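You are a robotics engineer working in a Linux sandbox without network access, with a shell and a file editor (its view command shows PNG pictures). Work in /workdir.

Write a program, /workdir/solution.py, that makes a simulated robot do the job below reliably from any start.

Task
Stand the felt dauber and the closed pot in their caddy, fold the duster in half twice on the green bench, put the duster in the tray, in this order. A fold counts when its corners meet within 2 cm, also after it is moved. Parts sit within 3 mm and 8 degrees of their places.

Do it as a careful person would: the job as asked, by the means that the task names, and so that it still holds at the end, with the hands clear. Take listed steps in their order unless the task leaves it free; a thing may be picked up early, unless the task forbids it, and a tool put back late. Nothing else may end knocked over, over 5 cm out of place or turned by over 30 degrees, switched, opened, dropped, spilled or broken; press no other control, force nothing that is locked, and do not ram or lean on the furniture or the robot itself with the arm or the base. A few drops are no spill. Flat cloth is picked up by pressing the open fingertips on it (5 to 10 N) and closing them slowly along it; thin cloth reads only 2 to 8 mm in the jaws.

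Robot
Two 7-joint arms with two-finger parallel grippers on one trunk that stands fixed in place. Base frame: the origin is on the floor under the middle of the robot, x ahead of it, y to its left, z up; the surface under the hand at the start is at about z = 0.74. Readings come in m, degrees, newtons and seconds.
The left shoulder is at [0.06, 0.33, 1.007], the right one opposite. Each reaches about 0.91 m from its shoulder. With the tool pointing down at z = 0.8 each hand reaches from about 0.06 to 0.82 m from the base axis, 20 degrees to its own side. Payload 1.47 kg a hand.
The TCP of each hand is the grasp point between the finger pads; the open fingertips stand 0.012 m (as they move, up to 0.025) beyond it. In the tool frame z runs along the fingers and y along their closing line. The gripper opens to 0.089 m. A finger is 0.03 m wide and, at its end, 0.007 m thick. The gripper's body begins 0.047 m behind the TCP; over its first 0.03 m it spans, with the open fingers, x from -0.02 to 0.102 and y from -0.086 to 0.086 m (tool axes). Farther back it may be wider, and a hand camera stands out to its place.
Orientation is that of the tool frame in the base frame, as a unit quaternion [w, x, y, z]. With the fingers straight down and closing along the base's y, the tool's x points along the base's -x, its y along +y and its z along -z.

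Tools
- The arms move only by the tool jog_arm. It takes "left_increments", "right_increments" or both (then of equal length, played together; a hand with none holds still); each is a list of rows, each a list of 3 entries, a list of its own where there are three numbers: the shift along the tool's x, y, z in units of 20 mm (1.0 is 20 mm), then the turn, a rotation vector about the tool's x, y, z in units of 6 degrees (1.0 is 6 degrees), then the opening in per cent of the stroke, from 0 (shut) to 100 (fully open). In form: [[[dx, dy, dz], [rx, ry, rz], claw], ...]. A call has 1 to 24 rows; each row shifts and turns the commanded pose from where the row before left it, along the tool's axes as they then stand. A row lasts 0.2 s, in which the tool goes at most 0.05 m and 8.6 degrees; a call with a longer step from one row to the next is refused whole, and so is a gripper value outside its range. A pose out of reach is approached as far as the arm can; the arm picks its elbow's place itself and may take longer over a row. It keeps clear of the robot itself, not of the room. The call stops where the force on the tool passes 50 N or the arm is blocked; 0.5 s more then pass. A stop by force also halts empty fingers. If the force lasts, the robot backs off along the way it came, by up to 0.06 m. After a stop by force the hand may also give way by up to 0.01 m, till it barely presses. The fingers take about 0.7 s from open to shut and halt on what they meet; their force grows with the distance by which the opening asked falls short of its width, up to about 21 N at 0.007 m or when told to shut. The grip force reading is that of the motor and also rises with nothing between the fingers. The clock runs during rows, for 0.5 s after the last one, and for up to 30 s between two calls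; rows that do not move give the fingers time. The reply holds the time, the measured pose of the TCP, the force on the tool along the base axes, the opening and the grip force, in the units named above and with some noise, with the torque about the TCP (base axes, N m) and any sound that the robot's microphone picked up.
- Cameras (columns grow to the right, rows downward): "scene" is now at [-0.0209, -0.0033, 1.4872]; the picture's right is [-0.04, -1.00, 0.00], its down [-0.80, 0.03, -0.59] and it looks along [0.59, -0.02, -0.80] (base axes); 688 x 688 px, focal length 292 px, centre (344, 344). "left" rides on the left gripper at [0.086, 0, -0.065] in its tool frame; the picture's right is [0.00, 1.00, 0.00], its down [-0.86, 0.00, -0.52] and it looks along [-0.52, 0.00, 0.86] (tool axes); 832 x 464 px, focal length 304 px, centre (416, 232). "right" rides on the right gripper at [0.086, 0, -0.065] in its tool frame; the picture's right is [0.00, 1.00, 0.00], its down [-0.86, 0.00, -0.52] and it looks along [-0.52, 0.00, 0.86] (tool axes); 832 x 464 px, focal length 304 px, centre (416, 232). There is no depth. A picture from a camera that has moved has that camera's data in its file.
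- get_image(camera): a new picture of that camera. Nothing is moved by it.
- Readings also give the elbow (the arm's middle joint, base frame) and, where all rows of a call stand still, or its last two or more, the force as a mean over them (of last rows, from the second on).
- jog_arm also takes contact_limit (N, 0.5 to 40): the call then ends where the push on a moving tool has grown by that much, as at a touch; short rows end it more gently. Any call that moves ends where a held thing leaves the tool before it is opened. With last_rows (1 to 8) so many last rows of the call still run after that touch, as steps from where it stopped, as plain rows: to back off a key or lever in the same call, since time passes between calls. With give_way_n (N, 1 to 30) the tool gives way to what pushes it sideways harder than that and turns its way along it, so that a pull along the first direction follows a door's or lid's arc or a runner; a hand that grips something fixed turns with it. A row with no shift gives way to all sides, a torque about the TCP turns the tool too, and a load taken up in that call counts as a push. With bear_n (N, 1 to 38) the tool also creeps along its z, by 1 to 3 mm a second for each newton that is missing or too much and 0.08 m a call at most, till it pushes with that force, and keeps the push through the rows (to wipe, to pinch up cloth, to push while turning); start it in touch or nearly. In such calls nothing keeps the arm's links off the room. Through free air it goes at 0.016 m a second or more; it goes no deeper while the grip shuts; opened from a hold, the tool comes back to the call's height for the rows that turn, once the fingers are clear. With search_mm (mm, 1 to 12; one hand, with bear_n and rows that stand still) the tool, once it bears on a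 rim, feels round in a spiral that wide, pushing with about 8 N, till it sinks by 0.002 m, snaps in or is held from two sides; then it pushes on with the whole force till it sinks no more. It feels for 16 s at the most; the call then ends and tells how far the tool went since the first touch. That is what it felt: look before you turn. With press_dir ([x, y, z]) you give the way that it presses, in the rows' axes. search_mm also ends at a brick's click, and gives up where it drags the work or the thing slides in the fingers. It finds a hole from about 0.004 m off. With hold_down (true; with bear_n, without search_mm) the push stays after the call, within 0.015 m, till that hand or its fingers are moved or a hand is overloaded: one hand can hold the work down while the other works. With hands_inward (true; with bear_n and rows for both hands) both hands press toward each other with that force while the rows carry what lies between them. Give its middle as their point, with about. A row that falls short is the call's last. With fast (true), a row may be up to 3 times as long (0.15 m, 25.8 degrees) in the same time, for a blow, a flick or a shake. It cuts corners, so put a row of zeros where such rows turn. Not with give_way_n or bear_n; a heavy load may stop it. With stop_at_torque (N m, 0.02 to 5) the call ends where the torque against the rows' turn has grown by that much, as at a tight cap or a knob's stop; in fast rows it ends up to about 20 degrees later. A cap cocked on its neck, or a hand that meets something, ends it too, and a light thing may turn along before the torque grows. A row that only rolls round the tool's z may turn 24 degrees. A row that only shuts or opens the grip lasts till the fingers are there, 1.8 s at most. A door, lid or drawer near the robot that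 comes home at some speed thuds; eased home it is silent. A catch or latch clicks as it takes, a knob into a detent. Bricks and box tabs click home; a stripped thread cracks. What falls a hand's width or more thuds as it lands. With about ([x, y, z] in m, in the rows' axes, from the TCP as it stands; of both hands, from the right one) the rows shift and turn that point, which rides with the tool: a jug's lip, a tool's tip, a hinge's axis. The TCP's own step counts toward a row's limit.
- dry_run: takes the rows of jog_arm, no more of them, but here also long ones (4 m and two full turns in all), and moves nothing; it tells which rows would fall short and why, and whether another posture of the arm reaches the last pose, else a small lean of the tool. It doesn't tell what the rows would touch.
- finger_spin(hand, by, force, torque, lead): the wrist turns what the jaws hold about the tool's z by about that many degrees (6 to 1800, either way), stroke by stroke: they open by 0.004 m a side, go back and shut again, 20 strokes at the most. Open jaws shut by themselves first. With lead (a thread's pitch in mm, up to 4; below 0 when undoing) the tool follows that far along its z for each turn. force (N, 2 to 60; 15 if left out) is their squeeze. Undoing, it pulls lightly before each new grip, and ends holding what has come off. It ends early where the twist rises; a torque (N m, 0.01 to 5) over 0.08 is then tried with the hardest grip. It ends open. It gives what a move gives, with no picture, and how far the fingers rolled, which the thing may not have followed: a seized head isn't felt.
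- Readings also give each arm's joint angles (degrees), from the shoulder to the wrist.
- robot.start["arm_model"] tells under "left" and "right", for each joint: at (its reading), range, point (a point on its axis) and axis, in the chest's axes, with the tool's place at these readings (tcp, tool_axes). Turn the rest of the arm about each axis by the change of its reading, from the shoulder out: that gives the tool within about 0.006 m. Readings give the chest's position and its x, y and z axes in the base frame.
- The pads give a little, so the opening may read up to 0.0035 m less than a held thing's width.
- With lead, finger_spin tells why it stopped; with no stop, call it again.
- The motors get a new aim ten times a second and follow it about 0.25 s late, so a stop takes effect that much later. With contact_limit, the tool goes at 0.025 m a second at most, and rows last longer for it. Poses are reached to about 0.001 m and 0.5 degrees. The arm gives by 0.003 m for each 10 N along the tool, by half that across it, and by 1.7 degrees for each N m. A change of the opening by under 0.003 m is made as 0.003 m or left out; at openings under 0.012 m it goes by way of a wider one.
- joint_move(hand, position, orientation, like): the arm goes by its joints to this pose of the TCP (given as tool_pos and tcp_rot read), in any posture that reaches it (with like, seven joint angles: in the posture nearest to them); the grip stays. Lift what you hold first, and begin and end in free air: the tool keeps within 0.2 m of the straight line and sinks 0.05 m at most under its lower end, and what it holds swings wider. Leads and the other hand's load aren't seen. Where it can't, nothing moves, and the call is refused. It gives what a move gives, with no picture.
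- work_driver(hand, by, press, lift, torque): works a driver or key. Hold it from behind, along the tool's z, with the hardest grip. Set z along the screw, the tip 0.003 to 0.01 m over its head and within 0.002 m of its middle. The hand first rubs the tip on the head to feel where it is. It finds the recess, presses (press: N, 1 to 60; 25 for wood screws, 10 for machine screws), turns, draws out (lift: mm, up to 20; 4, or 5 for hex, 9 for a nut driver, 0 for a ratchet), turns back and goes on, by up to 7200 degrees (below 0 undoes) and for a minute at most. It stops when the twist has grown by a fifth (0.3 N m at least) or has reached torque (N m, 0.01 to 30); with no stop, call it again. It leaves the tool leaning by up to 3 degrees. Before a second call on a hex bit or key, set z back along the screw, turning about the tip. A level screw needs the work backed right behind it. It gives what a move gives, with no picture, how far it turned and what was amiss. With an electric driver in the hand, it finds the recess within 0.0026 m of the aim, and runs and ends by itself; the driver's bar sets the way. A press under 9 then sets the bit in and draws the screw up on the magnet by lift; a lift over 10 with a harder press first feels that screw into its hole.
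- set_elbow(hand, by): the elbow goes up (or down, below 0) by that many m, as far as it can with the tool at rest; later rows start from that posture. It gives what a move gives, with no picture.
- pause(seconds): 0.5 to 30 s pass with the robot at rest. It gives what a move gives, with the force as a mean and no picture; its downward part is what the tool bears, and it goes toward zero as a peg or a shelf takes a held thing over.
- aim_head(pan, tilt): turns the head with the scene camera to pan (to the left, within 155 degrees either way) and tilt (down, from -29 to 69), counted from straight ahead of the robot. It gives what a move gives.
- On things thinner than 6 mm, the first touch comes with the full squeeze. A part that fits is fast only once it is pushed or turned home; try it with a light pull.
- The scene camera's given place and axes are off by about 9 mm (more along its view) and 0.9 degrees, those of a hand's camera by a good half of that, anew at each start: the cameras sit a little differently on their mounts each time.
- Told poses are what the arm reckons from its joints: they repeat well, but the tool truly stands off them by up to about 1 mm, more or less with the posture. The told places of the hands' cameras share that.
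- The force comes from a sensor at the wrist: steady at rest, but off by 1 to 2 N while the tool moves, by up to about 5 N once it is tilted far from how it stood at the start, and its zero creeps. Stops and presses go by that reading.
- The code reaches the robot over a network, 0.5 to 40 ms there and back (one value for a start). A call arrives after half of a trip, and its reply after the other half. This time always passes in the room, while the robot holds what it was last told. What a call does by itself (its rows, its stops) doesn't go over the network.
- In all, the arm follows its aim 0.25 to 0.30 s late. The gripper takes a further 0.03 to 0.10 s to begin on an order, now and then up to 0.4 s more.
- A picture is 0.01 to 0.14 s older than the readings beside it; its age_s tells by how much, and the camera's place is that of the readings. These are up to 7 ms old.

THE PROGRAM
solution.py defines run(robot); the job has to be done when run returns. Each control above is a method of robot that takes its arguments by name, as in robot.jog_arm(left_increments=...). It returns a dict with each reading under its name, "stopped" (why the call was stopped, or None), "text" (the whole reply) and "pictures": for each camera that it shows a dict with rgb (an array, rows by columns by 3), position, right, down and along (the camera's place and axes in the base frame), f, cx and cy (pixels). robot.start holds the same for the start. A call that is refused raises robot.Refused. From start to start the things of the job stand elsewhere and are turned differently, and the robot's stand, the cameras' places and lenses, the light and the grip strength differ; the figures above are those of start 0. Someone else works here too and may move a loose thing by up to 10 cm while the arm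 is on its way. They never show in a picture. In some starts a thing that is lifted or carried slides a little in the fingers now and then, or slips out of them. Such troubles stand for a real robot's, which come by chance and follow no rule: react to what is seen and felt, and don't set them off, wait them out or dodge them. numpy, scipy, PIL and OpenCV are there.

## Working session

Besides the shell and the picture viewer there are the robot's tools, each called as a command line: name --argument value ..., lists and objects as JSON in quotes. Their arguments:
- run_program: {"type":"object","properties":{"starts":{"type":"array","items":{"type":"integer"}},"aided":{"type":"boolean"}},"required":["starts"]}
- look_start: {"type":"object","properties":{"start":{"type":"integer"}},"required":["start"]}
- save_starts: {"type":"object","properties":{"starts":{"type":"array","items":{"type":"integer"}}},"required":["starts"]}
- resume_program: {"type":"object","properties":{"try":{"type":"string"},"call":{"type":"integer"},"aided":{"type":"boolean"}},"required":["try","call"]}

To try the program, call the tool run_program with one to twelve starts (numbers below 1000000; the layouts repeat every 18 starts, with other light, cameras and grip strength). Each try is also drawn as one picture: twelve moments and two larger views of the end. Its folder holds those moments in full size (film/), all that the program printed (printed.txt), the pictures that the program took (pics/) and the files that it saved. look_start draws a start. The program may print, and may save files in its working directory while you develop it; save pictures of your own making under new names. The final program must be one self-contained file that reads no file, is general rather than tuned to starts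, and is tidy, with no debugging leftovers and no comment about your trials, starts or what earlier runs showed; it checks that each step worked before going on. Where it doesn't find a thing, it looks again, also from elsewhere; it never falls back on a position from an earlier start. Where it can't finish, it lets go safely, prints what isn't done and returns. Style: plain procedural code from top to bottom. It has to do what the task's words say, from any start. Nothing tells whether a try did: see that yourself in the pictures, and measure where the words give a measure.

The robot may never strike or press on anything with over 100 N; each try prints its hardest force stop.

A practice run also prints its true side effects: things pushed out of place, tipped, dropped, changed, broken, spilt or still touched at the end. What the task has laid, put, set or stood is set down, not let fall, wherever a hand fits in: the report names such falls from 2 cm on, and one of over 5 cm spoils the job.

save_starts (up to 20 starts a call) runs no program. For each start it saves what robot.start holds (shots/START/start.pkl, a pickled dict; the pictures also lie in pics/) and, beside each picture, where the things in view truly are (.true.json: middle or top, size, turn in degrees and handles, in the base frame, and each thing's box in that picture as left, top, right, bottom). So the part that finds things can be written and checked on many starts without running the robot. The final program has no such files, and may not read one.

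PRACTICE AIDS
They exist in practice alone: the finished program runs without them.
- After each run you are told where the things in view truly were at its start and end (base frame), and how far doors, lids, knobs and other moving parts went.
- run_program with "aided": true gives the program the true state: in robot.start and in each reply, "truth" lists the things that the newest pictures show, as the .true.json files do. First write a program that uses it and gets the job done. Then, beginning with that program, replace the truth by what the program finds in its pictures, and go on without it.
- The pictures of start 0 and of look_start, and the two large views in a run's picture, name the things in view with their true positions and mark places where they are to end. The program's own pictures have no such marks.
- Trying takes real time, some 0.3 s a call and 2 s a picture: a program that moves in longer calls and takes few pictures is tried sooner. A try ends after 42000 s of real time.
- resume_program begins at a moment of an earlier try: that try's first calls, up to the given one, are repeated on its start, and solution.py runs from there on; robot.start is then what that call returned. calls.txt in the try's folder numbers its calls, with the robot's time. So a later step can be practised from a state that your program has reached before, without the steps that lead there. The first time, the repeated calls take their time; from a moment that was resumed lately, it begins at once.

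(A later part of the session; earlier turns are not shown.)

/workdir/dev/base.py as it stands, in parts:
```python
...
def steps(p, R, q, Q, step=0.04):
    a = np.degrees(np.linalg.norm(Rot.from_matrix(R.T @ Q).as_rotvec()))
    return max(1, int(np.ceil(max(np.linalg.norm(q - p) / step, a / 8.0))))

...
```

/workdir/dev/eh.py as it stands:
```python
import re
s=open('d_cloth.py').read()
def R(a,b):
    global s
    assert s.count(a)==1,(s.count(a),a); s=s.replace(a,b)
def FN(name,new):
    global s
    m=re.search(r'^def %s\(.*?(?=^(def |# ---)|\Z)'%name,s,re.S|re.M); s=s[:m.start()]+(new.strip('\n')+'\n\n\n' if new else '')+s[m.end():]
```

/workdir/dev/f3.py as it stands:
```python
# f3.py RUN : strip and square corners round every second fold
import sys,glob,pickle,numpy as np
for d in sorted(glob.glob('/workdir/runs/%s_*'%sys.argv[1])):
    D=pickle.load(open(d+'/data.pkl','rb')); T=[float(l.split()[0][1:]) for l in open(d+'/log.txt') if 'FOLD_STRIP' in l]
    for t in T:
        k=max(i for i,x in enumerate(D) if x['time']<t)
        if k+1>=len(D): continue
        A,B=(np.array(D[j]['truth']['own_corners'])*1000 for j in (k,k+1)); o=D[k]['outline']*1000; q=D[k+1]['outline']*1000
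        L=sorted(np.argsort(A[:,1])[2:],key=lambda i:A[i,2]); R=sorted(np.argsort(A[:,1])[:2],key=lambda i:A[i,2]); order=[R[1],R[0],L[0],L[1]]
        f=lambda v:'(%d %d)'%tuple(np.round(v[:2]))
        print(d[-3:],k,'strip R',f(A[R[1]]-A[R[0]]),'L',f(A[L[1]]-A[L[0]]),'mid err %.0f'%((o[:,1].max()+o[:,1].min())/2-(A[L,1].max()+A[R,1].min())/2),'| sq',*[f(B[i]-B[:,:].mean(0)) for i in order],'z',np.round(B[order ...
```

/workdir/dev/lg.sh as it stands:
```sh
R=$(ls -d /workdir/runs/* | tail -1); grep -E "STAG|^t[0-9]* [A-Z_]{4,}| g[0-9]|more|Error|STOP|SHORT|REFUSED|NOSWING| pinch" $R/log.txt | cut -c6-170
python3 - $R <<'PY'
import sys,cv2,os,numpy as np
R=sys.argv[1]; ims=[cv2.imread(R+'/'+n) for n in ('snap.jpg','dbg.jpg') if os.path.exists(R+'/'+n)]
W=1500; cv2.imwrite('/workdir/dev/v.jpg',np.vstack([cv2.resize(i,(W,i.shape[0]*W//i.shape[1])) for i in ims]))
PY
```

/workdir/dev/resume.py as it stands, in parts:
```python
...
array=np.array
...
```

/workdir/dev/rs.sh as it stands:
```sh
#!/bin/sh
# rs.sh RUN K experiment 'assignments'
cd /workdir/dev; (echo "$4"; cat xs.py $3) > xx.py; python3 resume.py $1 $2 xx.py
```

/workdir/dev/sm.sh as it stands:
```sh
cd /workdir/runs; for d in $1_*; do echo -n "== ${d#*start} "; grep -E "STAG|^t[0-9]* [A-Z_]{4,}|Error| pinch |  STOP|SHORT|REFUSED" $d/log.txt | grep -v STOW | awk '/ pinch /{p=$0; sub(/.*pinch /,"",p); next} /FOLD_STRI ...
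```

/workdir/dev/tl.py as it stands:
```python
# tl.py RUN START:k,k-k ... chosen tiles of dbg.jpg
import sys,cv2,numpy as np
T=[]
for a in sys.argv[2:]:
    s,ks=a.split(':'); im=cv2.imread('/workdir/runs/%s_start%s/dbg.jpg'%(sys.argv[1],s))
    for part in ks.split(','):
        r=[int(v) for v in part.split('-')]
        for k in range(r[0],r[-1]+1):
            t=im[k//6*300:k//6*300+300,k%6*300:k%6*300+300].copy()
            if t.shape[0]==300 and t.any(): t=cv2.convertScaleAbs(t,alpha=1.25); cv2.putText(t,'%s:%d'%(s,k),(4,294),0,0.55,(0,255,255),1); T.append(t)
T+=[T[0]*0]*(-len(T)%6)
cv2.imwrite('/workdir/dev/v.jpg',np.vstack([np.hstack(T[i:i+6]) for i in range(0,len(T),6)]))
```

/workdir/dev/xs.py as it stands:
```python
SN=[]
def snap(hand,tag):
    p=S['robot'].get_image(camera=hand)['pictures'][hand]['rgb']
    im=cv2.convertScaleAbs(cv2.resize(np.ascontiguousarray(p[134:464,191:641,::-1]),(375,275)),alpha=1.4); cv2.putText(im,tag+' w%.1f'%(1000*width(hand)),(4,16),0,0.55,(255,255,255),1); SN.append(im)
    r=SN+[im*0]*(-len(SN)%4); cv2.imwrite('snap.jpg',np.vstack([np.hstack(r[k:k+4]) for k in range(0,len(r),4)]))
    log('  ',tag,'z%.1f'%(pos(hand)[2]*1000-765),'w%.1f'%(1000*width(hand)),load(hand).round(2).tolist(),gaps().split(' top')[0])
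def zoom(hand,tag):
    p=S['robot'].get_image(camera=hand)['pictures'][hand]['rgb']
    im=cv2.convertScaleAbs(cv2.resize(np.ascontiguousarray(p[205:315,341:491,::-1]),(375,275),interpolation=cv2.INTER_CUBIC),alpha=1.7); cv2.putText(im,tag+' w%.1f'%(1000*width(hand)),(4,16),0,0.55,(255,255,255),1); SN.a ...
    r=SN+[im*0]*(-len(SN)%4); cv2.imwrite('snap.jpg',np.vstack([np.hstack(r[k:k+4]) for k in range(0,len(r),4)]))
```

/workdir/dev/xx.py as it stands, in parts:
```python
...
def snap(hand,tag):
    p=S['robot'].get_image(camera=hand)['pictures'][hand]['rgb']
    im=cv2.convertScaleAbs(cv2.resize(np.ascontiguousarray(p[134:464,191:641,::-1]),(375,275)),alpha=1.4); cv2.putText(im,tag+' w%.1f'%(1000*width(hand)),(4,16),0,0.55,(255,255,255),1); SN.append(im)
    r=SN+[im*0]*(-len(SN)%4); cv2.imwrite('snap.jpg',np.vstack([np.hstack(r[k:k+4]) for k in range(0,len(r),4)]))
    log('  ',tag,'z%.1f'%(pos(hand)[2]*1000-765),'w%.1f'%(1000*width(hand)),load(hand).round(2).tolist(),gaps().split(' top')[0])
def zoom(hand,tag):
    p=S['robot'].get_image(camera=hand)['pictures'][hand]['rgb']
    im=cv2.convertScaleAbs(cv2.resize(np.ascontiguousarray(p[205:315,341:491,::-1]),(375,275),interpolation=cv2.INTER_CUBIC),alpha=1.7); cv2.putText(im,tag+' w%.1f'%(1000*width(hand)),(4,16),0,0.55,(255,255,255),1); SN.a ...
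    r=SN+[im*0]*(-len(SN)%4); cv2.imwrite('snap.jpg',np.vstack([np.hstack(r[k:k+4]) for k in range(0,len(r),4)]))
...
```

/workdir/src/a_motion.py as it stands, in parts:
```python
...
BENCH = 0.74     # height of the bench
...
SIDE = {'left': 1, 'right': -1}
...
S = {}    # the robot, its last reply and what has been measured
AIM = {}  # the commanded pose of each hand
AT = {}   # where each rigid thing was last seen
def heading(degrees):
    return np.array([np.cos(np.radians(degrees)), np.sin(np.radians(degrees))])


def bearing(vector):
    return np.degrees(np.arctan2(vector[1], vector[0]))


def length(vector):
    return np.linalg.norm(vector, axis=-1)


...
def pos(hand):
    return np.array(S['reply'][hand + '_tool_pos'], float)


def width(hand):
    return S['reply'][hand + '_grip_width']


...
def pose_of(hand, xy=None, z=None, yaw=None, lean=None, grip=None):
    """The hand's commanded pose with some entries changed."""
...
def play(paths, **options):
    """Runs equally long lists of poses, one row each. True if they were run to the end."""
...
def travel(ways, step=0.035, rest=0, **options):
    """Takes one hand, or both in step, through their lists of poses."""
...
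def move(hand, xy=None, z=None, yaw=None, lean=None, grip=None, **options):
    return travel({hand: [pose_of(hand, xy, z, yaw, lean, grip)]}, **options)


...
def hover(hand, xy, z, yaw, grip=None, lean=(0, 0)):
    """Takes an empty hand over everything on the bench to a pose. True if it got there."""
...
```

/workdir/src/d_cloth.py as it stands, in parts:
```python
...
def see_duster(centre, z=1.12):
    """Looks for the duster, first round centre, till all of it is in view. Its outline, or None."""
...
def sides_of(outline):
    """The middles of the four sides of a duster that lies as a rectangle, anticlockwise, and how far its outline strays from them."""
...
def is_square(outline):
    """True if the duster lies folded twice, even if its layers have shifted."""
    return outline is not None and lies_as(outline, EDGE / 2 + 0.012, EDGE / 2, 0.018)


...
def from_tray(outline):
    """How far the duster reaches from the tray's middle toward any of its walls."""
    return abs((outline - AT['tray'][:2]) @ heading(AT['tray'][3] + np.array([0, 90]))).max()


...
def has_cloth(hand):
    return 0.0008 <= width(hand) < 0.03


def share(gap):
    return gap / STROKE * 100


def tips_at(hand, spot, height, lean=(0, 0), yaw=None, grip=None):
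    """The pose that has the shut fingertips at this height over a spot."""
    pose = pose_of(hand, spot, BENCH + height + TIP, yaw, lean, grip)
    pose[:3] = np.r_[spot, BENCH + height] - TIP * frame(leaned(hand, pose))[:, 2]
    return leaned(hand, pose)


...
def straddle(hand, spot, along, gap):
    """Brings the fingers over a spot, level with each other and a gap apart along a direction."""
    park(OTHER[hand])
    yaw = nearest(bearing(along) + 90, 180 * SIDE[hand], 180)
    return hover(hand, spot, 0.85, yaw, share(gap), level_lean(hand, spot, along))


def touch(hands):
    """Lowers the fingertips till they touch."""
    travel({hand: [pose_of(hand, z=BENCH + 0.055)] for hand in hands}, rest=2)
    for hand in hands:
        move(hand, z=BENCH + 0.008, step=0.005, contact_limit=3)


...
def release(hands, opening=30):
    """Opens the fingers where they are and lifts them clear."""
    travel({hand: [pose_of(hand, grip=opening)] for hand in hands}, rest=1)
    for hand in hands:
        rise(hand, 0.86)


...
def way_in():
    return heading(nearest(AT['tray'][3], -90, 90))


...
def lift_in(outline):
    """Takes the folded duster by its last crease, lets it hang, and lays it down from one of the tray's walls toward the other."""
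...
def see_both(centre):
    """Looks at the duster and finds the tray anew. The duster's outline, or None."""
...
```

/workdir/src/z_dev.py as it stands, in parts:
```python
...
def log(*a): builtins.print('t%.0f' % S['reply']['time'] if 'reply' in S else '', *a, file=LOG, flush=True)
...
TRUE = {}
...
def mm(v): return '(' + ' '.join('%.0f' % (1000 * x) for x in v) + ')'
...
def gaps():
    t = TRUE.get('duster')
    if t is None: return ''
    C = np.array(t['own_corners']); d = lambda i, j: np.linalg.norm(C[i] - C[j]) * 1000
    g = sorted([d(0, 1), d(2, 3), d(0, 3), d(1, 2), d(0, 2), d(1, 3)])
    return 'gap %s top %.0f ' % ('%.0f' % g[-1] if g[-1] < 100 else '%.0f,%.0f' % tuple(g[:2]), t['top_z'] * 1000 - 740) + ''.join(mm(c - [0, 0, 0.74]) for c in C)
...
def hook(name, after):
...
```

```bash
cd /workdir/dev; sh sm.sh 149; python3 f3.py 149
```

```text
== 184 S S S S O S |746 F1 F2[10.8, 8.7] 
== 185 S S S S |538 F1 F2[12.5, 2.9] 
== 186 S S S S |550 F1 F2[12.3, 3.3] FORCED IN[3.3] LAY False 
== 187 END128 the dauber is not in its place, and the steps after that are left 
== 188 S S S S |472 F1 F2[9.7, 10.5] 
== 189 S S S |470 F1 F2[12.0, 2.8] 
== 190 S S S S S |564 F1 F2[12.1, 2.8] 
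== 193 S S S S |439 F1 F2[3.6, 3.6] E28 (-26 10)g20 FORCED IN[14.0] LAY False 
== 194 S S S |479 F1 F2[12.8, 3.2] E39 (-30 25)g37 FORCED IN[3.2] IN[5.9] IN[12.1] IN[6.8] IN[6.8] LAY False 
== 196 S S |307 F1 F2[5.2, 10.4] E3 (-3 1)g28 IN[3.2] E28 (-21 18)g28 IN[5.2] E21 (-18 11)g21 IN[5.5] E23 (-20 11)g22 IN[6.1] E18 (-15 10)g17 IN[6.1] E12 (-10 8)g13 LAY True END597 
== 198 S S |312 F1 F2[12.5, 2.7] 
== 199 S S |304 F1 F2[13.1, 2.9] 
184 15 strip R (2 7) L (4 3) mid err 1 | sq (38 -11) (-24 -7) (-52 14) (40 5) z [1, 0, 29, 1]
185 10 strip R (5 9) L (0 4) mid err 4 | sq (32 -17) (-30 22) (-43 13) (42 -18) z [1, 1, 2, 2]
186 11 strip R (5 8) L (5 3) mid err 0 | sq (30 -20) (-44 18) (-18 0) (30 2) z [7, 1, 1, 1]Traceback (most recent call last):
  File "/workdir/dev/f3.py", line 4, in <module>
    D=pickle.load(open(d+'/data.pkl','rb')); T=[float(l.split()[0][1:]) for l in open(d+'/log.txt') if 'FOLD_STRIP' in l]
                  ~~~~^^^^^^^^^^^^^^^^^^^^
FileNotFoundError: [Errno 2] No such file or directory: '/workdir/runs/149_start187/data.pkl'
```

```bash
cd /workdir/runs; cut -c1-150 149_start187/log.txt | head -40; grep -n "find tray" 149_start194/log.txt | cut -c1-120; cat ../src/c_parts.py
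```

```text
t9 bench (196 369) (200 370)
t16  find caddy (340 -57) 94 sc0.89 err(1 1) 
t16  find dauber (244 -240) 0 sc0.83 err(-2 -4) (246 -236) foot 740.0 tilt 0
t16  find lid (343 -229) 0 sc0.88 err(0 -1) 
t16  find pot (250 -5) 0 sc0.85 err(-3 0) 
t16  find tray (564 -161) -3 sc0.90 err(1 0) 
t27  find caddy (340 -59) 94 sc0.82 err(1 -1) 
t27  find dauber None (246 -236) foot 740.0 tilt 0
t27 seated left dauber False (340 -49 900) w88.8 F [0.0, -0.0, 0.0] (246 -236) foot 740.0 tilt 0
t31  find dauber (244 -238) 0 sc0.92 err(-2 -2) 
t33  find dauber (246 -237) 0 sc0.87 err(0 -1) 
t38 pick left dauber True (246 -236 786) w19.1 F [-0.0, -0.0, 0.0] (246 -236) foot 740.0 tilt 1
t38   STOP jog_arm stopped in row 15 (left hand): the held thing left the tool; the commanded pose is now the measured one
t41 carry left dauber False (337 -17 815) w0.0 F [-0.0, -0.0, 0.0] (323 -44) foot 756.0 tilt 0
t45  find caddy (339 -59) 94 sc0.83 err(0 -1) 
t45  find dauber None (323 -44) foot 756.0 tilt 0
t45 seated left dauber False (339 -51 900) w88.4 F [-0.0, -0.0, 0.0] (323 -44) foot 756.0 tilt 0
t50  find dauber None (323 -44) foot 756.0 tilt 0
t60  find dauber (432 -327) 0 sc0.65 err(109 -283) (323 -44) foot 756.0 tilt 0
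t62  find caddy (340 -59) 94 sc0.82 err(1 -1) 
t62  find dauber None (323 -44) foot 756.0 tilt 0
t62 seated right dauber False (339 -51 900) w88.8 F [0.0, -0.0, 1.0] (323 -44) foot 756.0 tilt 0
t66  find dauber (429 -327) 0 sc0.68 err(106 -283) (323 -44) foot 756.0 tilt 0
t68  find dauber None (323 -44) foot 756.0 tilt 0
t74  find dauber (317 -60) 0 sc0.81 err(-6 -16) (323 -44) foot 756.0 tilt 0
t76  find caddy (339 -58) 94 sc0.84 err(0 -0) 
t76  find dauber None (323 -44) foot 756.0 tilt 0
t76 seated right dauber False (339 -50 900) w88.8 F [-0.0, 0.0, 1.0] (323 -44) foot 756.0 tilt 0
t78  find dauber (323 -50) 0 sc0.81 err(-0 -6) (323 -44) foot 756.0 tilt 0
t80  find dauber (322 -56) 0 sc0.70 err(-1 -12) (323 -44) foot 756.0 tilt 0
t85 pick right dauber True (322 -56 787) w23.9 F [0.0, 0.0, 1.0] (322 -44) foot 756.0 tilt 0
t87 carry right dauber True (337 -15 815) w23.9 F [0.0, 0.0, 0.0] (337 -4) foot 784.0 tilt 0
t91 insert right dauber True (337 -15 787) w23.9 F [-1.0, -3.0, 9.0] (337 -3) foot 756.0 tilt 0
t96  find caddy (340 -59) 94 sc0.88 err(1 -1) 
t96  find dauber (336 -6) 0 sc0.76 err(-1 -3) 
t96 seated right dauber False (339 -50 897) w88.8 F [0.0, 0.0, 1.0] (337 -3) foot 756.0 tilt 0
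t98  find dauber (337 -8) 0 sc0.69 err(-0 -5) (337 -3) foot 756.0 tilt 0
t100  find dauber (337 -11) 0 sc0.65 err(-0 -8) (337 -3) foot 756.0 tilt 0
t105 pick right dauber True (336 -11 787) w23.9 F [0.0, -0.0, 1.0] (336 -3) foot 756.0 tilt 0
t106 carry right dauber True (336 -16 811) w23.9 F [-0.0, 0.0, 1.0] (336 -8) foot 780.0 tilt 0
6:t16  find tray (576 -152) 82 sc0.94 err(0 0) 
55:t128  find tray (577 -152) 82 sc0.93 err(1 0) 
93:t630  find tray (576 -151) 82 sc0.95 err(-0 1) 
97:t669  find tray (573 -111) -8 sc0.82 err(-1 1) 
101:t720  find tray None (573 -72) foot 740.0 tilt 0
102:t724  find tray None (573 -72) foot 740.0 tilt 0
103:t726  find tray None 
104:t730  find tray (572 -74) 82 sc0.67 err(-1 -2) 
108:t770  find tray None (572 -35) foot 740.0 tilt 0
109:t774  find tray None (572 -35) foot 740.0 tilt 0
110:t776  find tray None 
111:t780  find tray (571 -36) 81 sc0.70 err(-1 -1) 
115:t818  find tray (570 3) 81 sc0.72 err(1 1) 
117:t823  find tray None (569 2) foot 740.0 tilt 0
118:t825  find tray None 
119:t828  find tray (569 2) 81 sc0.79 err(-0 -0) 


# ---------------------------------------------------------------- dauber, pot and lid

# For each part: the height of the grip over its foot, its width there and the opening to come down with.
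GRIPS = {'dauber': (0.047, 0.019, 50), 'pot': (0.041, 0.049, 80), 'lid': (0.045, 0.018, 50)}
YAW = {'left': 255, 'right': -90}


def survey(names, first=0):
    """Looks over the bench, stretch by stretch, till these things are found. True if all are."""
    park('left')
    missing = set(names)
    for offset in np.roll([(0.15, -0.44), (0.1, -0.56), (0.2, -0.26), (0.36, -0.42), (0.06, -0.36), (0.3, -0.6)], -first, 0):
        spot = S['corner'] + offset
        hover('right', (max(spot[0], 0.32), spot[1]), 1.05, -90, 100)
        view = look('right')
        for name in sorted(missing):
            place = find(view, name, spot, 0.2)
            if place is not None:
                AT[name] = place
                missing.remove(name)
        if not missing:
            return True
    return False


def inspect(hand, name, yaw):
    """Comes nearer to a part and finds it anew, till it is where it was expected. True if it is."""
    for z in (0.95, 0.87, 0.87, 0.87):
        hover(hand, AT[name][:2], z, yaw, 100)
        place = find(look(hand), name, AT[name], 0.04, AT[name][2])
        if place is None:
            return False
        shift, AT[name] = length((place - AT[name])[:2]), place
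        if z < 0.9 and shift < 0.008:
            return True
    return False


def seat_of(name):
    return placed(np.array(SEATS[name]), AT['caddy'])


def others(name=None):
    """Points on the rigid things besides this one."""
    return np.vstack([placed(THINGS[other][0], AT[other]) for other in AT if other != name])


def choose_grip(name):
    """A hand that reaches the part and its seat, and a yaw at which the fingers have room."""
    near = others(name) - AT[name][:3]
    near = near[near[:, 2] > 0.02, :2]
    choices = []
    for hand in ('right', 'left'):
        for turn in (0, -30, 30, -60, 60, -90):
            yaw = YAW[hand] + turn
            crowd = np.sum((abs(near @ heading(yaw)) < 0.022) & (abs(near @ heading(yaw + 90)) < GRIPS[name][2] / 200 * STROKE + 0.02))
            lean = sum(length(leaned(hand, pose_of(hand, spot[:2], BENCH + 0.05, yaw, (0, 0)))[4:6]) for spot in (AT[name], seat_of(name)))
            choices.append((lean + crowd, len(choices), hand, yaw))
    return min(choices)[2:]


def holds(hand, name):
    return abs(width(hand) - GRIPS[name][1]) < 0.006


def pick(hand, name):
    """Comes down on a standing part and grips it. True if it is held."""
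    height, _, opening = GRIPS[name]
    move(hand, AT[name][:2], AT[name][2] + height + 0.05, grip=opening, rest=1)
    if move(hand, z=AT[name][2] + height, lean=(0, 0), step=0.005, contact_limit=4):
        move(hand, grip=0)
    return holds(hand, name)


def let_go(hand, name):
    move(hand, grip=(GRIPS[name][1] + 0.014) / STROKE * 100, rest=1)
    rise(hand, 0.86)


def carry(hand, name, spot):
    """Carries the held part just over what is in the way, to above a spot. True if it is still held."""
    points, way = others(name), spot[:2] - AIM[hand][:2]
    along = np.clip((points[:, :2] - AIM[hand][:2]) @ unit(way), 0, length(way))
    in_way = length(points[:, :2] - AIM[hand][:2] - np.outer(along, unit(way))) < THINGS[name][2] / 2 + 0.012
    z = np.max(points[in_way, 2], initial=spot[2] + 0.012) + 0.012 + GRIPS[name][0]
    travel({hand: [pose_of(hand, z=z), pose_of(hand, spot[:2], z, YAW[hand], (0, 0))]}, step=0.02, rest=1)
    return holds(hand, name)


def insert(hand, name):
    """Lowers the held part into its seat, feeling for it if need be. True if it has sunk in."""
    home = seat_of(name)[2] + GRIPS[name][0]
    if move(hand, z=home - 0.006, step=0.005, contact_limit=4):
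        return False
    if pos(hand)[2] < home + 0.016:
        play({hand: [AIM[hand]] * 8}, bear_n=10)
        if pos(hand)[2] > home + 0.007:
            play({hand: [AIM[hand]] * 3}, bear_n=10, search_mm=6)
    return pos(hand)[2] < home + 0.007


def seated(hand, name):
    """Looks at the caddy from above. True if the part is seen in its seat."""
    for _ in range(2):
        hover(hand, seat_of('pot')[:2] / 2 + seat_of('dauber')[:2] / 2, 0.9, YAW[hand], 100)
        view = look(hand)
        caddy = find(view, 'caddy', AT['caddy'], 0.04)
        if caddy is not None:
            AT['caddy'] = caddy
            seat = seat_of(name)
            place = find(view, name, seat, 0.02, seat[2])
            if place is not None:
                AT[name] = place
            return place is not None and length(place[:2] - seat[:2]) < 0.004
        if not survey(['caddy']):
            return False
    return False


def stow(name):
    """Brings a part to its seat. True once it is seen there."""
    for attempt in range(6):
        hand, yaw = choose_grip(name)
        park(OTHER[hand])
        if seated(hand, name):
            return True
        if not inspect(hand, name, yaw):
            survey([name], attempt)
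            continue
        start = AT[name].copy()
        if pick(hand, name) and carry(hand, name, seat_of(name)) and not insert(hand, name) and carry(hand, name, start):
            move(hand, z=start[2] + GRIPS[name][0] - 0.01, step=0.005, contact_limit=4)
        let_go(hand, name)
    return seated(hand, name)
```

View /workdir/runs/149_start187/film.png

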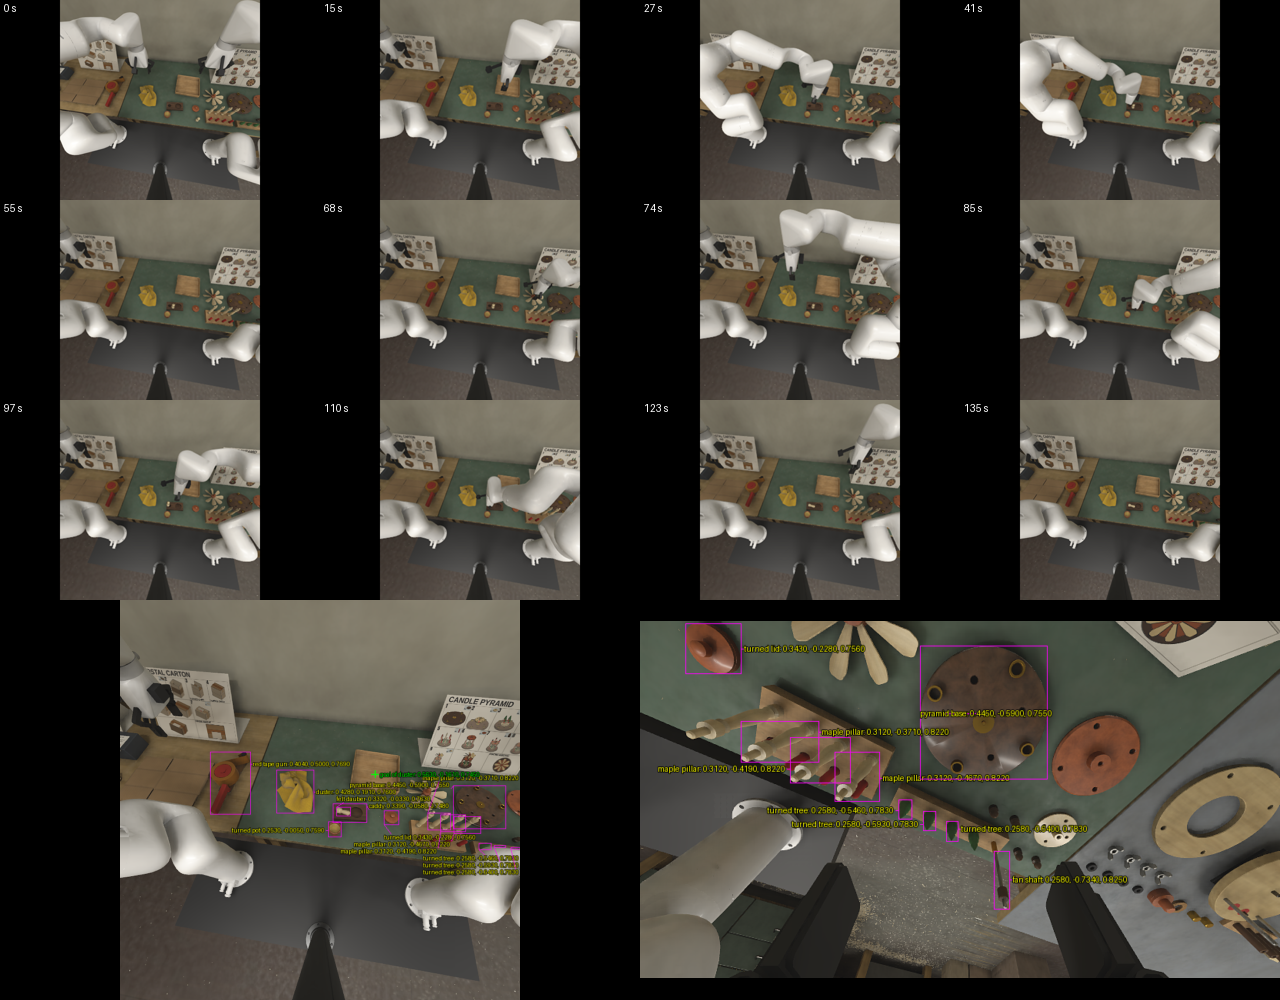

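```bash
cd /workdir/dev; sed -i "s|glob.glob('/workdir/runs/%s_\*'%sys.argv\[1\])):|[os.path.dirname(p) for p in glob.glob('/workdir/runs/%s_*/data.pkl'%sys.argv[1])]):|; s/^import sys,glob/import os,sys,glob/" f3.py; python3 f3.py 149 | tail -8; sed -n 93,103p ../runs/149_start194/log.txt | cut -c1-200; cat > x58.py <<'E'
P=dict(tilt=8,far=0.026,near=0.02,opening=68,force=8,rows=8); P.update(V)
def cs(): return np.array(TRUE['duster']['own_corners'])*1000
def hg(): B=cs(); return ''.join('(%d %d %d)'%(*(B[i,:2]-1000*pos('left')[:2]),B[i,2]-740) for i in S['order'])+' w %.1f %.1f'%(1000*width('left'),1000*width('right'))+' gf %.0f %.0f'%(S['reply']['left_grip_force'],S['reply']['right_grip_force'])
def b2b(steps, turn, span):
    return travel({hand:[tips_at(hand, middle + side * span / 2 * heading(turn), height, -side * P['tilt'] * heading(turn), turn + 90 + 90 * side, grip) for middle, height, grip in steps] for hand, side in SIDE.items()}, 0.02)
def fold_strip(outline):
    A=cs(); L=sorted(np.argsort(A[:,1])[2:],key=lambda i:A[i,2]); R=sorted(np.argsort(A[:,1])[:2],key=lambda i:A[i,2]); S['order']=[R[1],R[0],L[0],L[1]]
    middles = sides_of(outline)[0]
    near, far = sorted(middles[np.argmin(length(middles[:2] - middles[2:]))::2], key=lambda middle: middle[0])
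    turn = bearing(far - near); near, far = near + P['near']*heading(turn), far - P['far']*heading(turn); span = length(far - near)
    way = S['crease'] = heading(turn - 90); middle=(near + far) / 2
    hover('left', far - 0.1 * way, 0.87, turn + 180, P['opening']) and hover('right', near + 0.15 * way, 0.87, turn, P['opening']) and b2b([(middle, 0.06, P['opening'])], turn, span)
    touch(SIDE); log(' g0',hg())
    play({hand: [pose_of(hand, grip=AIM[hand][6] * part) for part in np.r_[1, 1, 1, np.linspace(1, 0, P['rows']), 0, 0]] for hand in SIDE}, bear_n=P['force']); log(' g1',hg()); zoom('left','shut'); zoom('right','shut')
    play({hand:[AIM[hand]]*4 for hand in SIDE}); log(' g1',hg()); zoom('left','wait')
    for h in (0.002,0.005,0.012,0.03,0.08,0.165):
        b2b([(middle,h,0)]*3,turn,span); log(' g2',h,hg())
        if h!=0.03: zoom('left',str(h))
def experiment():
    o=see_duster(S['patch']); fold_strip(o)
E
sh rs.sh 149_start199 4 x58.py "V=dict()"
```

```text
188 10 strip R (-1 2) L (-9 -15) mid err -5 | sq (19 -32) (-8 0) (-15 34) (4 -2) z [2, 1, 1, 18]
189 9 strip R (3 1) L (-3 4) mid err -5 | sq (41 -26) (-37 16) (-28 18) (25 -9) z [4, 1, 1, 1]
190 10 strip R (3 -5) L (1 -16) mid err -4 | sq (22 2) (-18 2) (-40 16) (34 -20) z [1, 1, 1, 12]
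193 7 strip R (4 1) L (-1 -4) mid err 3 | sq (-2 -3) (-9 6) (8 2) (4 -4) z [1, 1, 1, 13]
194 8 strip R (6 7) L (4 5) mid err 1 | sq (0 -2) (-16 16) (4 -4) (11 -10) z [1, 1, 4, 7]
196 5 strip R (7 -1) L (-1 -3) mid err -2 | sq (4 -12) (-15 9) (8 3) (3 -1) z [1, 1, 1, 2]
198 5 strip R (5 9) L (4 1) mid err 4 | sq (40 -20) (-20 6) (-42 16) (22 -2) z [1, 1, 1, 1]
199 5 strip R (6 6) L (-3 -3) mid err 1 | sq (38 -20) (-30 4) (-40 26) (32 -10) z [1, 1, 17, 12]
t630  find tray (576 -151) 82 sc0.95 err(-0 1) 
t648  pinch True [5.9]
t664 LIFT_IN  
t669 T A0.27 154x172 s10 gap 80 top 54 (658 -77 6)(617 -77 8)(642 -133 8)(645 -53 6)
t669  find tray (573 -111) -8 sc0.82 err(-1 1) 
t698  pinch True [12.1]
t714 LIFT_IN  
t720 T A0.28 154x178 s19 gap 27,40 top 56 (656 -38 6)(612 -41 9)(650 -136 9)(642 -15 6)
t720  find tray None (573 -72) foot 740.0 tilt 0
t724  find tray None (573 -72) foot 740.0 tilt 0
t726  find tray None 
['157 264.6 s get_image\n']
```

```bash
cd /workdir/dev; sh rs.sh 149_start199 5 x58.py "V=dict()"; python3 tl.py 149 194:8-13 193:7-9 186:11-13
```

```text
['177 313.7 s get_image\n']
```

View /workdir/dev/v.jpg

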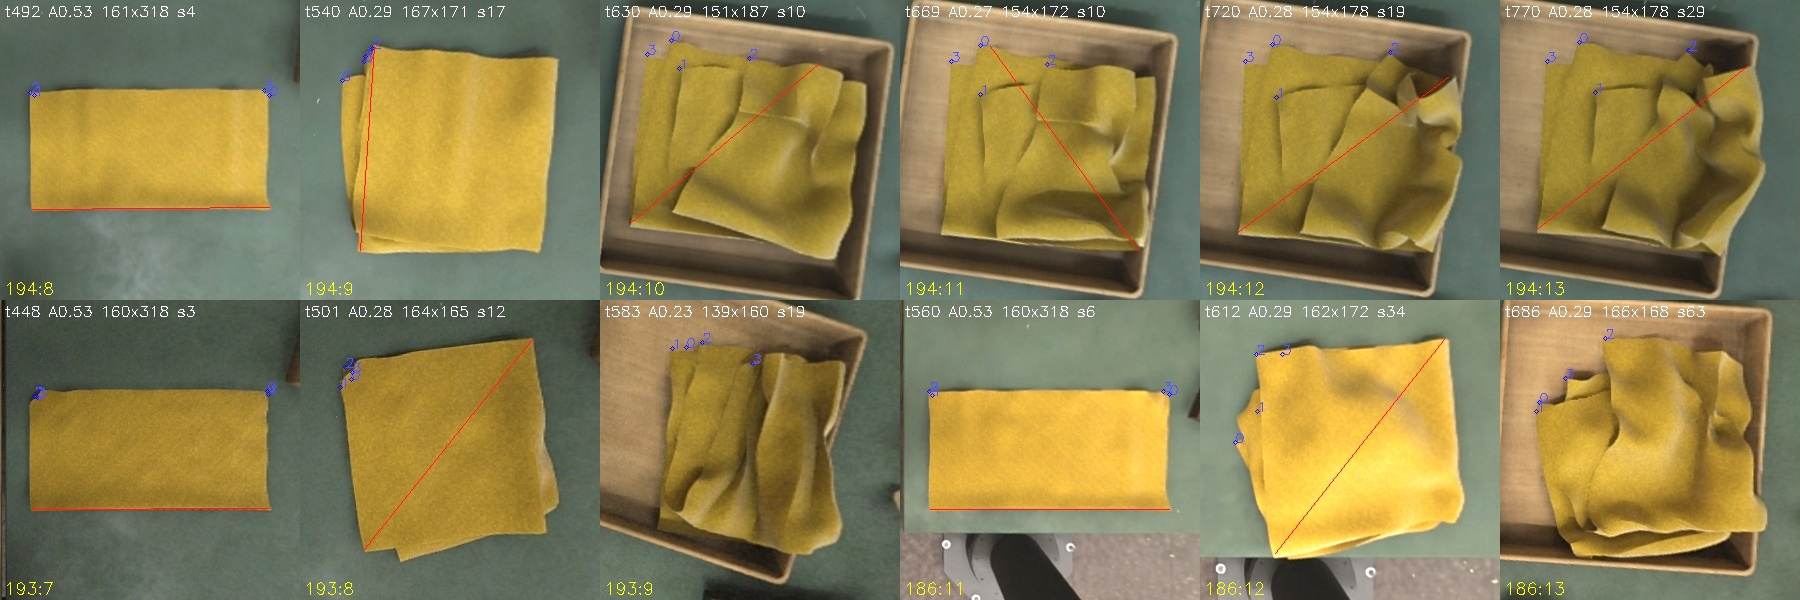

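```bash
cd /workdir/dev; sh rs.sh 149_start199 5 x58.py "V=dict()"
```

```text
['177 313.7 s get_image\n']
```

resume_program --try "149_start199" --call 177 --aided true

```text
start 199: the program ran to its end; ended at 351 s after 27 calls; force stops 0; side effects: wx cloth is still touched; picture: runs/150_start199/film.png
truly, at the start (base frame, m): caddy middle [0.397, -0.249, 0.748], turned -96.0 degrees; turned pot middle [0.304, -0.087, 0.759], turned -106.0 degrees; turned lid middle [0.295, -0.236, 0.756], turned -151.0 degrees; felt dauber middle [0.398, -0.358, 0.767], turned 32.0 degrees; duster middle [0.403, 0.031, 0.756], its own corners [[0.436, 0.053, 0.741], [0.491, -0.007, 0.764], [0.294, -0.011, 0.741], [0.383, 0.107, 0.741]], 26% lying open; green bench top [0.59, -0.37, 0.74], turned -180.0 degrees; tray top [0.581, -0.246, 0.745], turned -82.0 degrees; maple pillar middle [0.362, -0.423, 0.822], turned -90.0 degrees; maple pillar middle [0.362, -0.471, 0.822], turned -90.0 degrees; maple pillar middle [0.362, -0.519, 0.822], turned -90.0 degrees; maple pillar middle [0.362, -0.567, 0.822], turned -90.0 degrees; vane wheel middle [0.528, -0.48, 0.763], turned -90.0 degrees; pillar rack middle [0.335, -0.495, 0.752], turned -90.0 degrees; tray middle [0.581, -0.246, 0.755], turned -82.0 degrees; turned tree middle [0.308, -0.646, 0.783], turned -90.0 degrees
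truly, at the end (base frame, m): caddy middle [0.396, -0.249, 0.748], turned -95.0 degrees; turned pot middle [0.399, -0.221, 0.763], turned -105.0 degrees; turned lid middle [0.399, -0.221, 0.79], turned -149.0 degrees; felt dauber middle [0.392, -0.292, 0.771], turned 34.0 degrees; duster middle [0.388, 0.061, 0.831], its own corners [[0.395, 0.022, 0.741], [0.418, 0.098, 0.741], [0.458, 0.068, 0.763], [0.472, 0.039, 0.772]], 11% lying open; green bench top [0.59, -0.37, 0.74], turned -180.0 degrees; tray top [0.581, -0.246, 0.745], turned -82.0 degrees; tray middle [0.581, -0.246, 0.755], turned -82.0 degrees; red tape gun middle [0.454, 0.4, 0.769], turned 0.0 degrees
truly, parts that move: postal carton back wall turns from 90 (shut) to 0 (open) degrees: 178 at the start, 178 to 178 on the way, 178 at the end; postal carton back bottom flap turns from 90 (shut) to 0 (open) degrees: 0 at the start, 0 to 0 on the way, 0 at the end; postal carton back top flap turns from 90 (shut) to 0 (open) degrees: 0 at the start, 0 to 0 on the way, 0 at the end; postal carton left wall turns from 90 (shut) to 0 (open) degrees: 2 at the start, 2 to 2 on the way, 2 at the end; postal carton left top flap turns from 90 (shut) to 0 (open) degrees: 0 at the start, 0 to 0 on the way, 0 at the end
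```

```bash
cd /workdir/dev; sh lg.sh
```

```text
 g0 (17 -152 3)(12 -158 2)(17 156 2)(14 153 10) w 60.8 60.0 gf 0 0
 g1 (14 -128 3)(9 -134 2)(18 133 1)(14 129 10) w 12.8 6.7 gf 18 2
 g1 (14 -128 3)(9 -134 2)(18 133 1)(14 129 10) w 12.8 6.7 gf 17 2
 g2 0.002 (13 -128 3)(9 -134 2)(17 133 1)(13 128 11) w 12.8 3.2 gf 18 20
 g2 0.005 (14 -128 3)(10 -133 2)(17 133 1)(13 128 10) w 12.8 3.2 gf 17 19
 g2 0.012 (17 -130 3)(13 -135 2)(20 132 1)(15 128 9) w 12.8 3.2 gf 18 19
 g2 0.03 (15 -127 3)(10 -133 2)(20 131 1)(15 126 10) w 12.8 3.2 gf 17 19
 g2 0.08 (16 -93 2)(4 -104 2)(6 112 1)(1 107 9) w 12.8 3.2 gf 17 19
 g2 0.165 (14 -23 32)(-63 -40 1)(-40 36 1)(0 6 23) w 12.8 3.2 gf 17 20
```

View /workdir/dev/v.jpg

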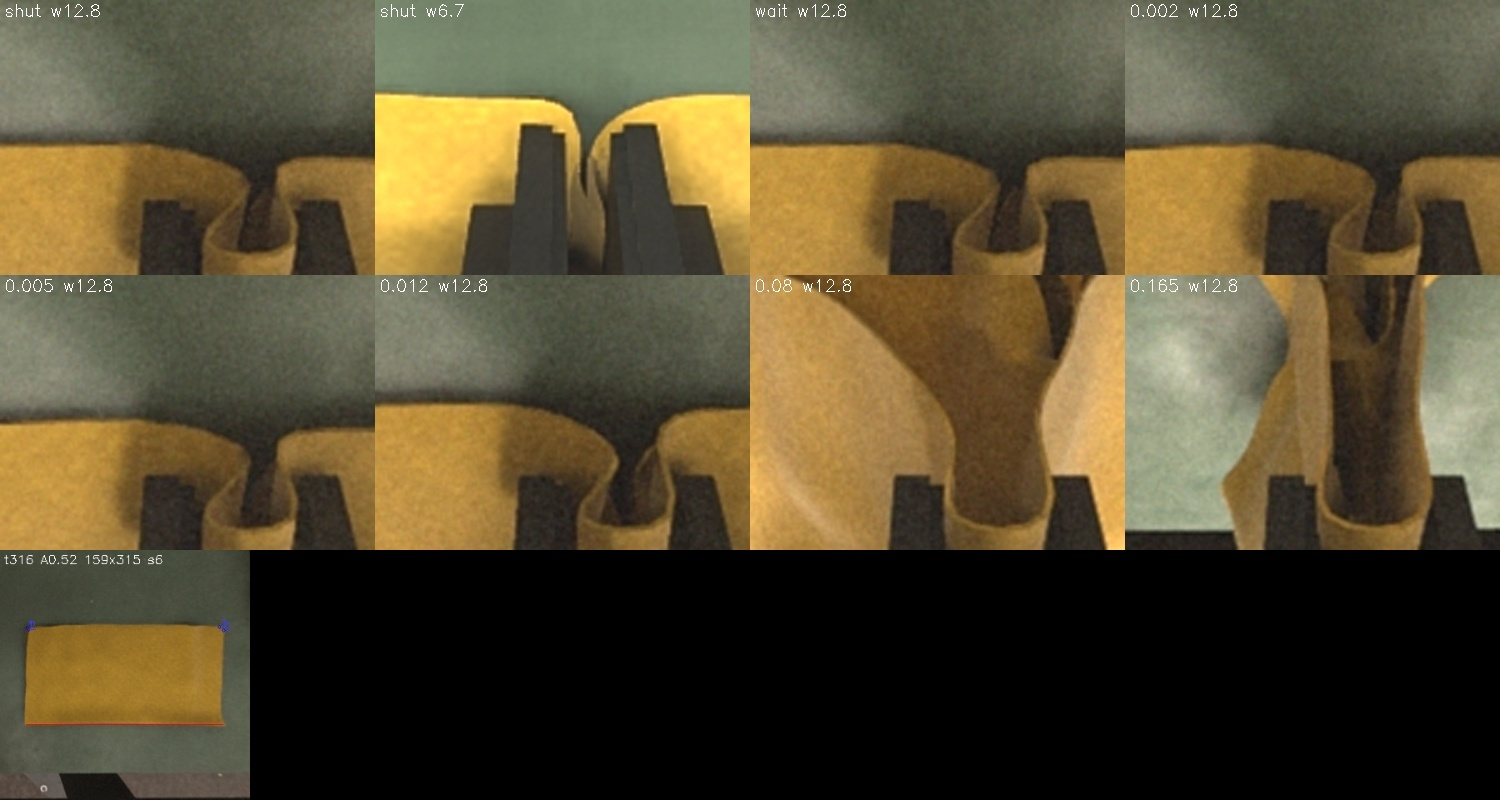

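```bash
cd /workdir/src; grep -h " pinch " ../runs/149_start{186,193,194}/log.txt | awk '$4!~/,/' | tr '\n' ';'; cat ../dev/eh.py - > e.py <<'E'
FN('pinch','''
def gather(hands, force):
    """Presses the open fingertips on the cloth and closes them along it."""
    play({hand: [pose_of(hand, grip=AIM[hand][6] * part) for part in np.r_[1, 1, 1, np.linspace(1, 0, 8), 0, 0]] for hand in hands}, bear_n=force)


def pinch(hands, force=8):
    """Comes down on the cloth and gathers it, again where the fingers stay empty. True if each hand has it."""
    start = {hand: pose_of(hand, z=BENCH + 0.055) for hand in hands}
    for _ in range(2):
        travel({hand: [pose_of(hand, z=BENCH + 0.055), start[hand]] for hand in hands})
        touch(hands)
        gather(hands, force)
        hands = [hand for hand in hands if not has_cloth(hand)]
        if not hands:
            return True
        force = 10
    return False


def pinch_layers(hands, force):
    """Pinches folded cloth. Gathers some more where the fingers have only its outer layer, or where a flat crest props them apart."""
    if not pinch(hands, force):
        return False
    for _ in range(2):
        travel({hand: [pose_of(hand, z=AIM[hand][2] + 0.004)] for hand in hands}, rest=3)
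        hands = [hand for hand in hands if not 0.0024 < width(hand) < 0.0075]
        if not hands:
            break
        travel({hand: [pose_of(hand, grip=share(max(width(hand), 0.008) + 0.013))] for hand in hands}, rest=2)
        gather(hands, force)
    return True
''')
R('''    for deep in (0.017, 0.022, 0.028):
        spot = edge + deep * inward
        if straddle('right', spot, inward, 2 * deep + 0.004) and pinch(['right'], 4):
            move('right', z=AIM['right'][2] + 0.008, rest=3)
            if width('right') > 0.0025:
                break
        release(['right'], 20)
    else:
        return
''','''    spot = edge + 0.016 * inward
    if not (straddle('right', spot, inward, 0.036) and pinch_layers(['right'], 4)):
        return release(['right'])
''')
R("turn + 180, 68)","turn + 180, OPEN)"); R("0.87, turn, 68)","0.87, turn, OPEN)"); R("0.06, 68)], turn, span, 0.035) and pinch(SIDE))","0.06, OPEN)], turn, span, 0.035) and pinch_layers(SIDE, 8))")
R("BLUR = ","OPEN = 55\nBLUR = ")
R("- 0.046","- 0.042"); R("- 0.003 * heading(turn)","- 0.001 * heading(turn)")
open('d_cloth.py','w').write(s)
E
python3 e.py; rm e.py; cat >> z_dev.py <<'E'
hook('gather', lambda r, hands, f: S.setdefault('G', []).append(','.join('%s%.1f' % (h[0], 1000 * width(h)) for h in hands)))
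_pl = pinch_layers
def pinch_layers(hands, f):
    S['G'] = []; r = _pl(hands, f); log('LAYERS', '>'.join(S['G']), '=', *['%.1f' % (1000 * width(h)) for h in hands]); return r
E
cd ../dev; cat > x59.py <<'E'
globals().update(V)
def cs(): return np.array(TRUE['duster']['own_corners'])*1000
def sq(): B=cs(); return gaps().split(' top')[0]+' '+''.join('(%d %d)'%tuple(np.round((B[i]-B.mean(0))[:2])) for i in S['order'])
def hg(): B=cs(); return ''.join('(%d %d)'%(B[i,0]-B[:,0].mean(),B[i,2]-740) for i in S['order'])+' w %.1f %.1f'%(1000*width('left'),1000*width('right'))
_bb=back_to_back
def back_to_back(steps,*a):
    r=_bb(steps,*a)
    if steps[-1][1]==0.16: log(' g2',hg()); snap('left','hang')
    if steps[-1][1]==0.008: log(' g3',sq())
    return r
hook('gather', lambda r,hands,f: zoom(list(hands)[0],list(hands)[0]))
def experiment():
    o=see_duster(S['patch']); A=cs(); L=sorted(np.argsort(A[:,1])[2:],key=lambda i:A[i,2]); R=sorted(np.argsort(A[:,1])[:2],key=lambda i:A[i,2]); S['order']=[R[1],R[0],L[0],L[1]]
    fold_strip(o); o=see_duster(S['patch']+[-0.06,-0.04],0.97); log(' g4',sq())
    if is_square(o): lift_in(o); o=see_both(AT['tray'][:2]); log(' g9',sq(),'from %.0f'%(1000*from_tray(o)),mm([(o.mean(0)-AT['tray'][:2])@way_in()]))
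E
sh rs.sh 149_start199 5 x59.py "V=dict(OPEN=68)"
```

```text
t634  pinch True [2.1];t649  pinch True [2.4];t663  pinch True [3.3];t523  pinch True [2.0];t542  pinch True [2.3];t556  pinch True [14.0];t577  pinch False [0.0];t590  pinch True [2.0];t608  pinch True [3.2];t648  pinch True [5.9];t698  pinch True [12.1];t748  pinch True [6.8];t796  pinch True [6.8];['177 313.7 s get_image\n']
```

resume_program --try "149_start199" --call 177 --aided true

```text
start 199: the program ran to its end; ended at 380 s after 35 calls; force stops 0; side effects: none; picture: runs/151_start199/film.png
truly, at the start (base frame, m): caddy middle [0.397, -0.249, 0.748], turned -96.0 degrees; turned pot middle [0.304, -0.087, 0.759], turned -106.0 degrees; turned lid middle [0.295, -0.236, 0.756], turned -151.0 degrees; felt dauber middle [0.398, -0.358, 0.767], turned 32.0 degrees; duster middle [0.403, 0.031, 0.756], its own corners [[0.436, 0.053, 0.741], [0.491, -0.007, 0.764], [0.294, -0.011, 0.741], [0.383, 0.107, 0.741]], 26% lying open; green bench top [0.59, -0.37, 0.74], turned -180.0 degrees; tray top [0.581, -0.246, 0.745], turned -82.0 degrees; maple pillar middle [0.362, -0.423, 0.822], turned -90.0 degrees; maple pillar middle [0.362, -0.471, 0.822], turned -90.0 degrees; maple pillar middle [0.362, -0.519, 0.822], turned -90.0 degrees; maple pillar middle [0.362, -0.567, 0.822], turned -90.0 degrees; vane wheel middle [0.528, -0.48, 0.763], turned -90.0 degrees; pillar rack middle [0.335, -0.495, 0.752], turned -90.0 degrees; tray middle [0.581, -0.246, 0.755], turned -82.0 degrees; turned tree middle [0.308, -0.646, 0.783], turned -90.0 degrees
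truly, at the end (base frame, m): caddy middle [0.396, -0.249, 0.748], turned -95.0 degrees; turned pot middle [0.399, -0.221, 0.763], turned -105.0 degrees; turned lid middle [0.399, -0.221, 0.79], turned -149.0 degrees; felt dauber middle [0.392, -0.292, 0.771], turned 34.0 degrees; duster middle [0.412, 0.035, 0.745], its own corners [[0.442, 0.119, 0.741], [0.428, 0.14, 0.752], [0.502, 0.088, 0.748], [0.492, 0.095, 0.741]], 30% lying open; green bench top [0.59, -0.37, 0.74], turned -180.0 degrees; tray top [0.581, -0.246, 0.745], turned -82.0 degrees; maple pillar middle [0.362, -0.567, 0.822], turned -90.0 degrees; maple pillar middle [0.362, -0.519, 0.822], turned -90.0 degrees; maple pillar middle [0.362, -0.471, 0.822], turned -90.0 degrees; maple pillar middle [0.362, -0.423, 0.822], turned -90.0 degrees; red candle middle [0.308, -0.567, 0.78], turned -90.0 degrees; red candle middle [0.308, -0.519, 0.78], turned -90.0 degrees; turned tree middle [0.308, -0.646, 0.783], turned -90.0 degrees; red candle middle [0.308, -0.471, 0.78], turned -90.0 degrees; pillar rack middle [0.335, -0.495, 0.752], turned -90.0 degrees
truly, parts that move: postal carton back bottom flap turns from 90 (shut) to 0 (open) degrees: 0 at the start, 0 to 0 on the way, 0 at the end; postal carton back top flap turns from 90 (shut) to 0 (open) degrees: 0 at the start, 0 to 0 on the way, 0 at the end; postal carton back wall turns from 90 (shut) to 0 (open) degrees: 178 at the start, 178 to 178 on the way, 178 at the end; postal carton right bottom flap turns from 90 (shut) to 0 (open) degrees: -0 at the start, -0 to -0 on the way, -0 at the end; postal carton right wall turns from 90 (shut) to 0 (open) degrees: 2 at the start, 2 to 2 on the way, 2 at the end
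```

```bash
cd /workdir/dev; sh lg.sh
```

```text
 pinch True [12.8, 4.0]
LAYERS l12.8,r4.0>l12.8>l12.8 = 12.8 4.0
 g2 (35 31)(-24 1)(-34 1)(23 22) w 12.8 4.0
 g3 gap 80 (32 -21)(-20 3)(-34 24)(22 -6)
FOLD_STRIP  
 g4 gap 91 (26 -16)(-24 8)(-38 30)(36 -22)
```

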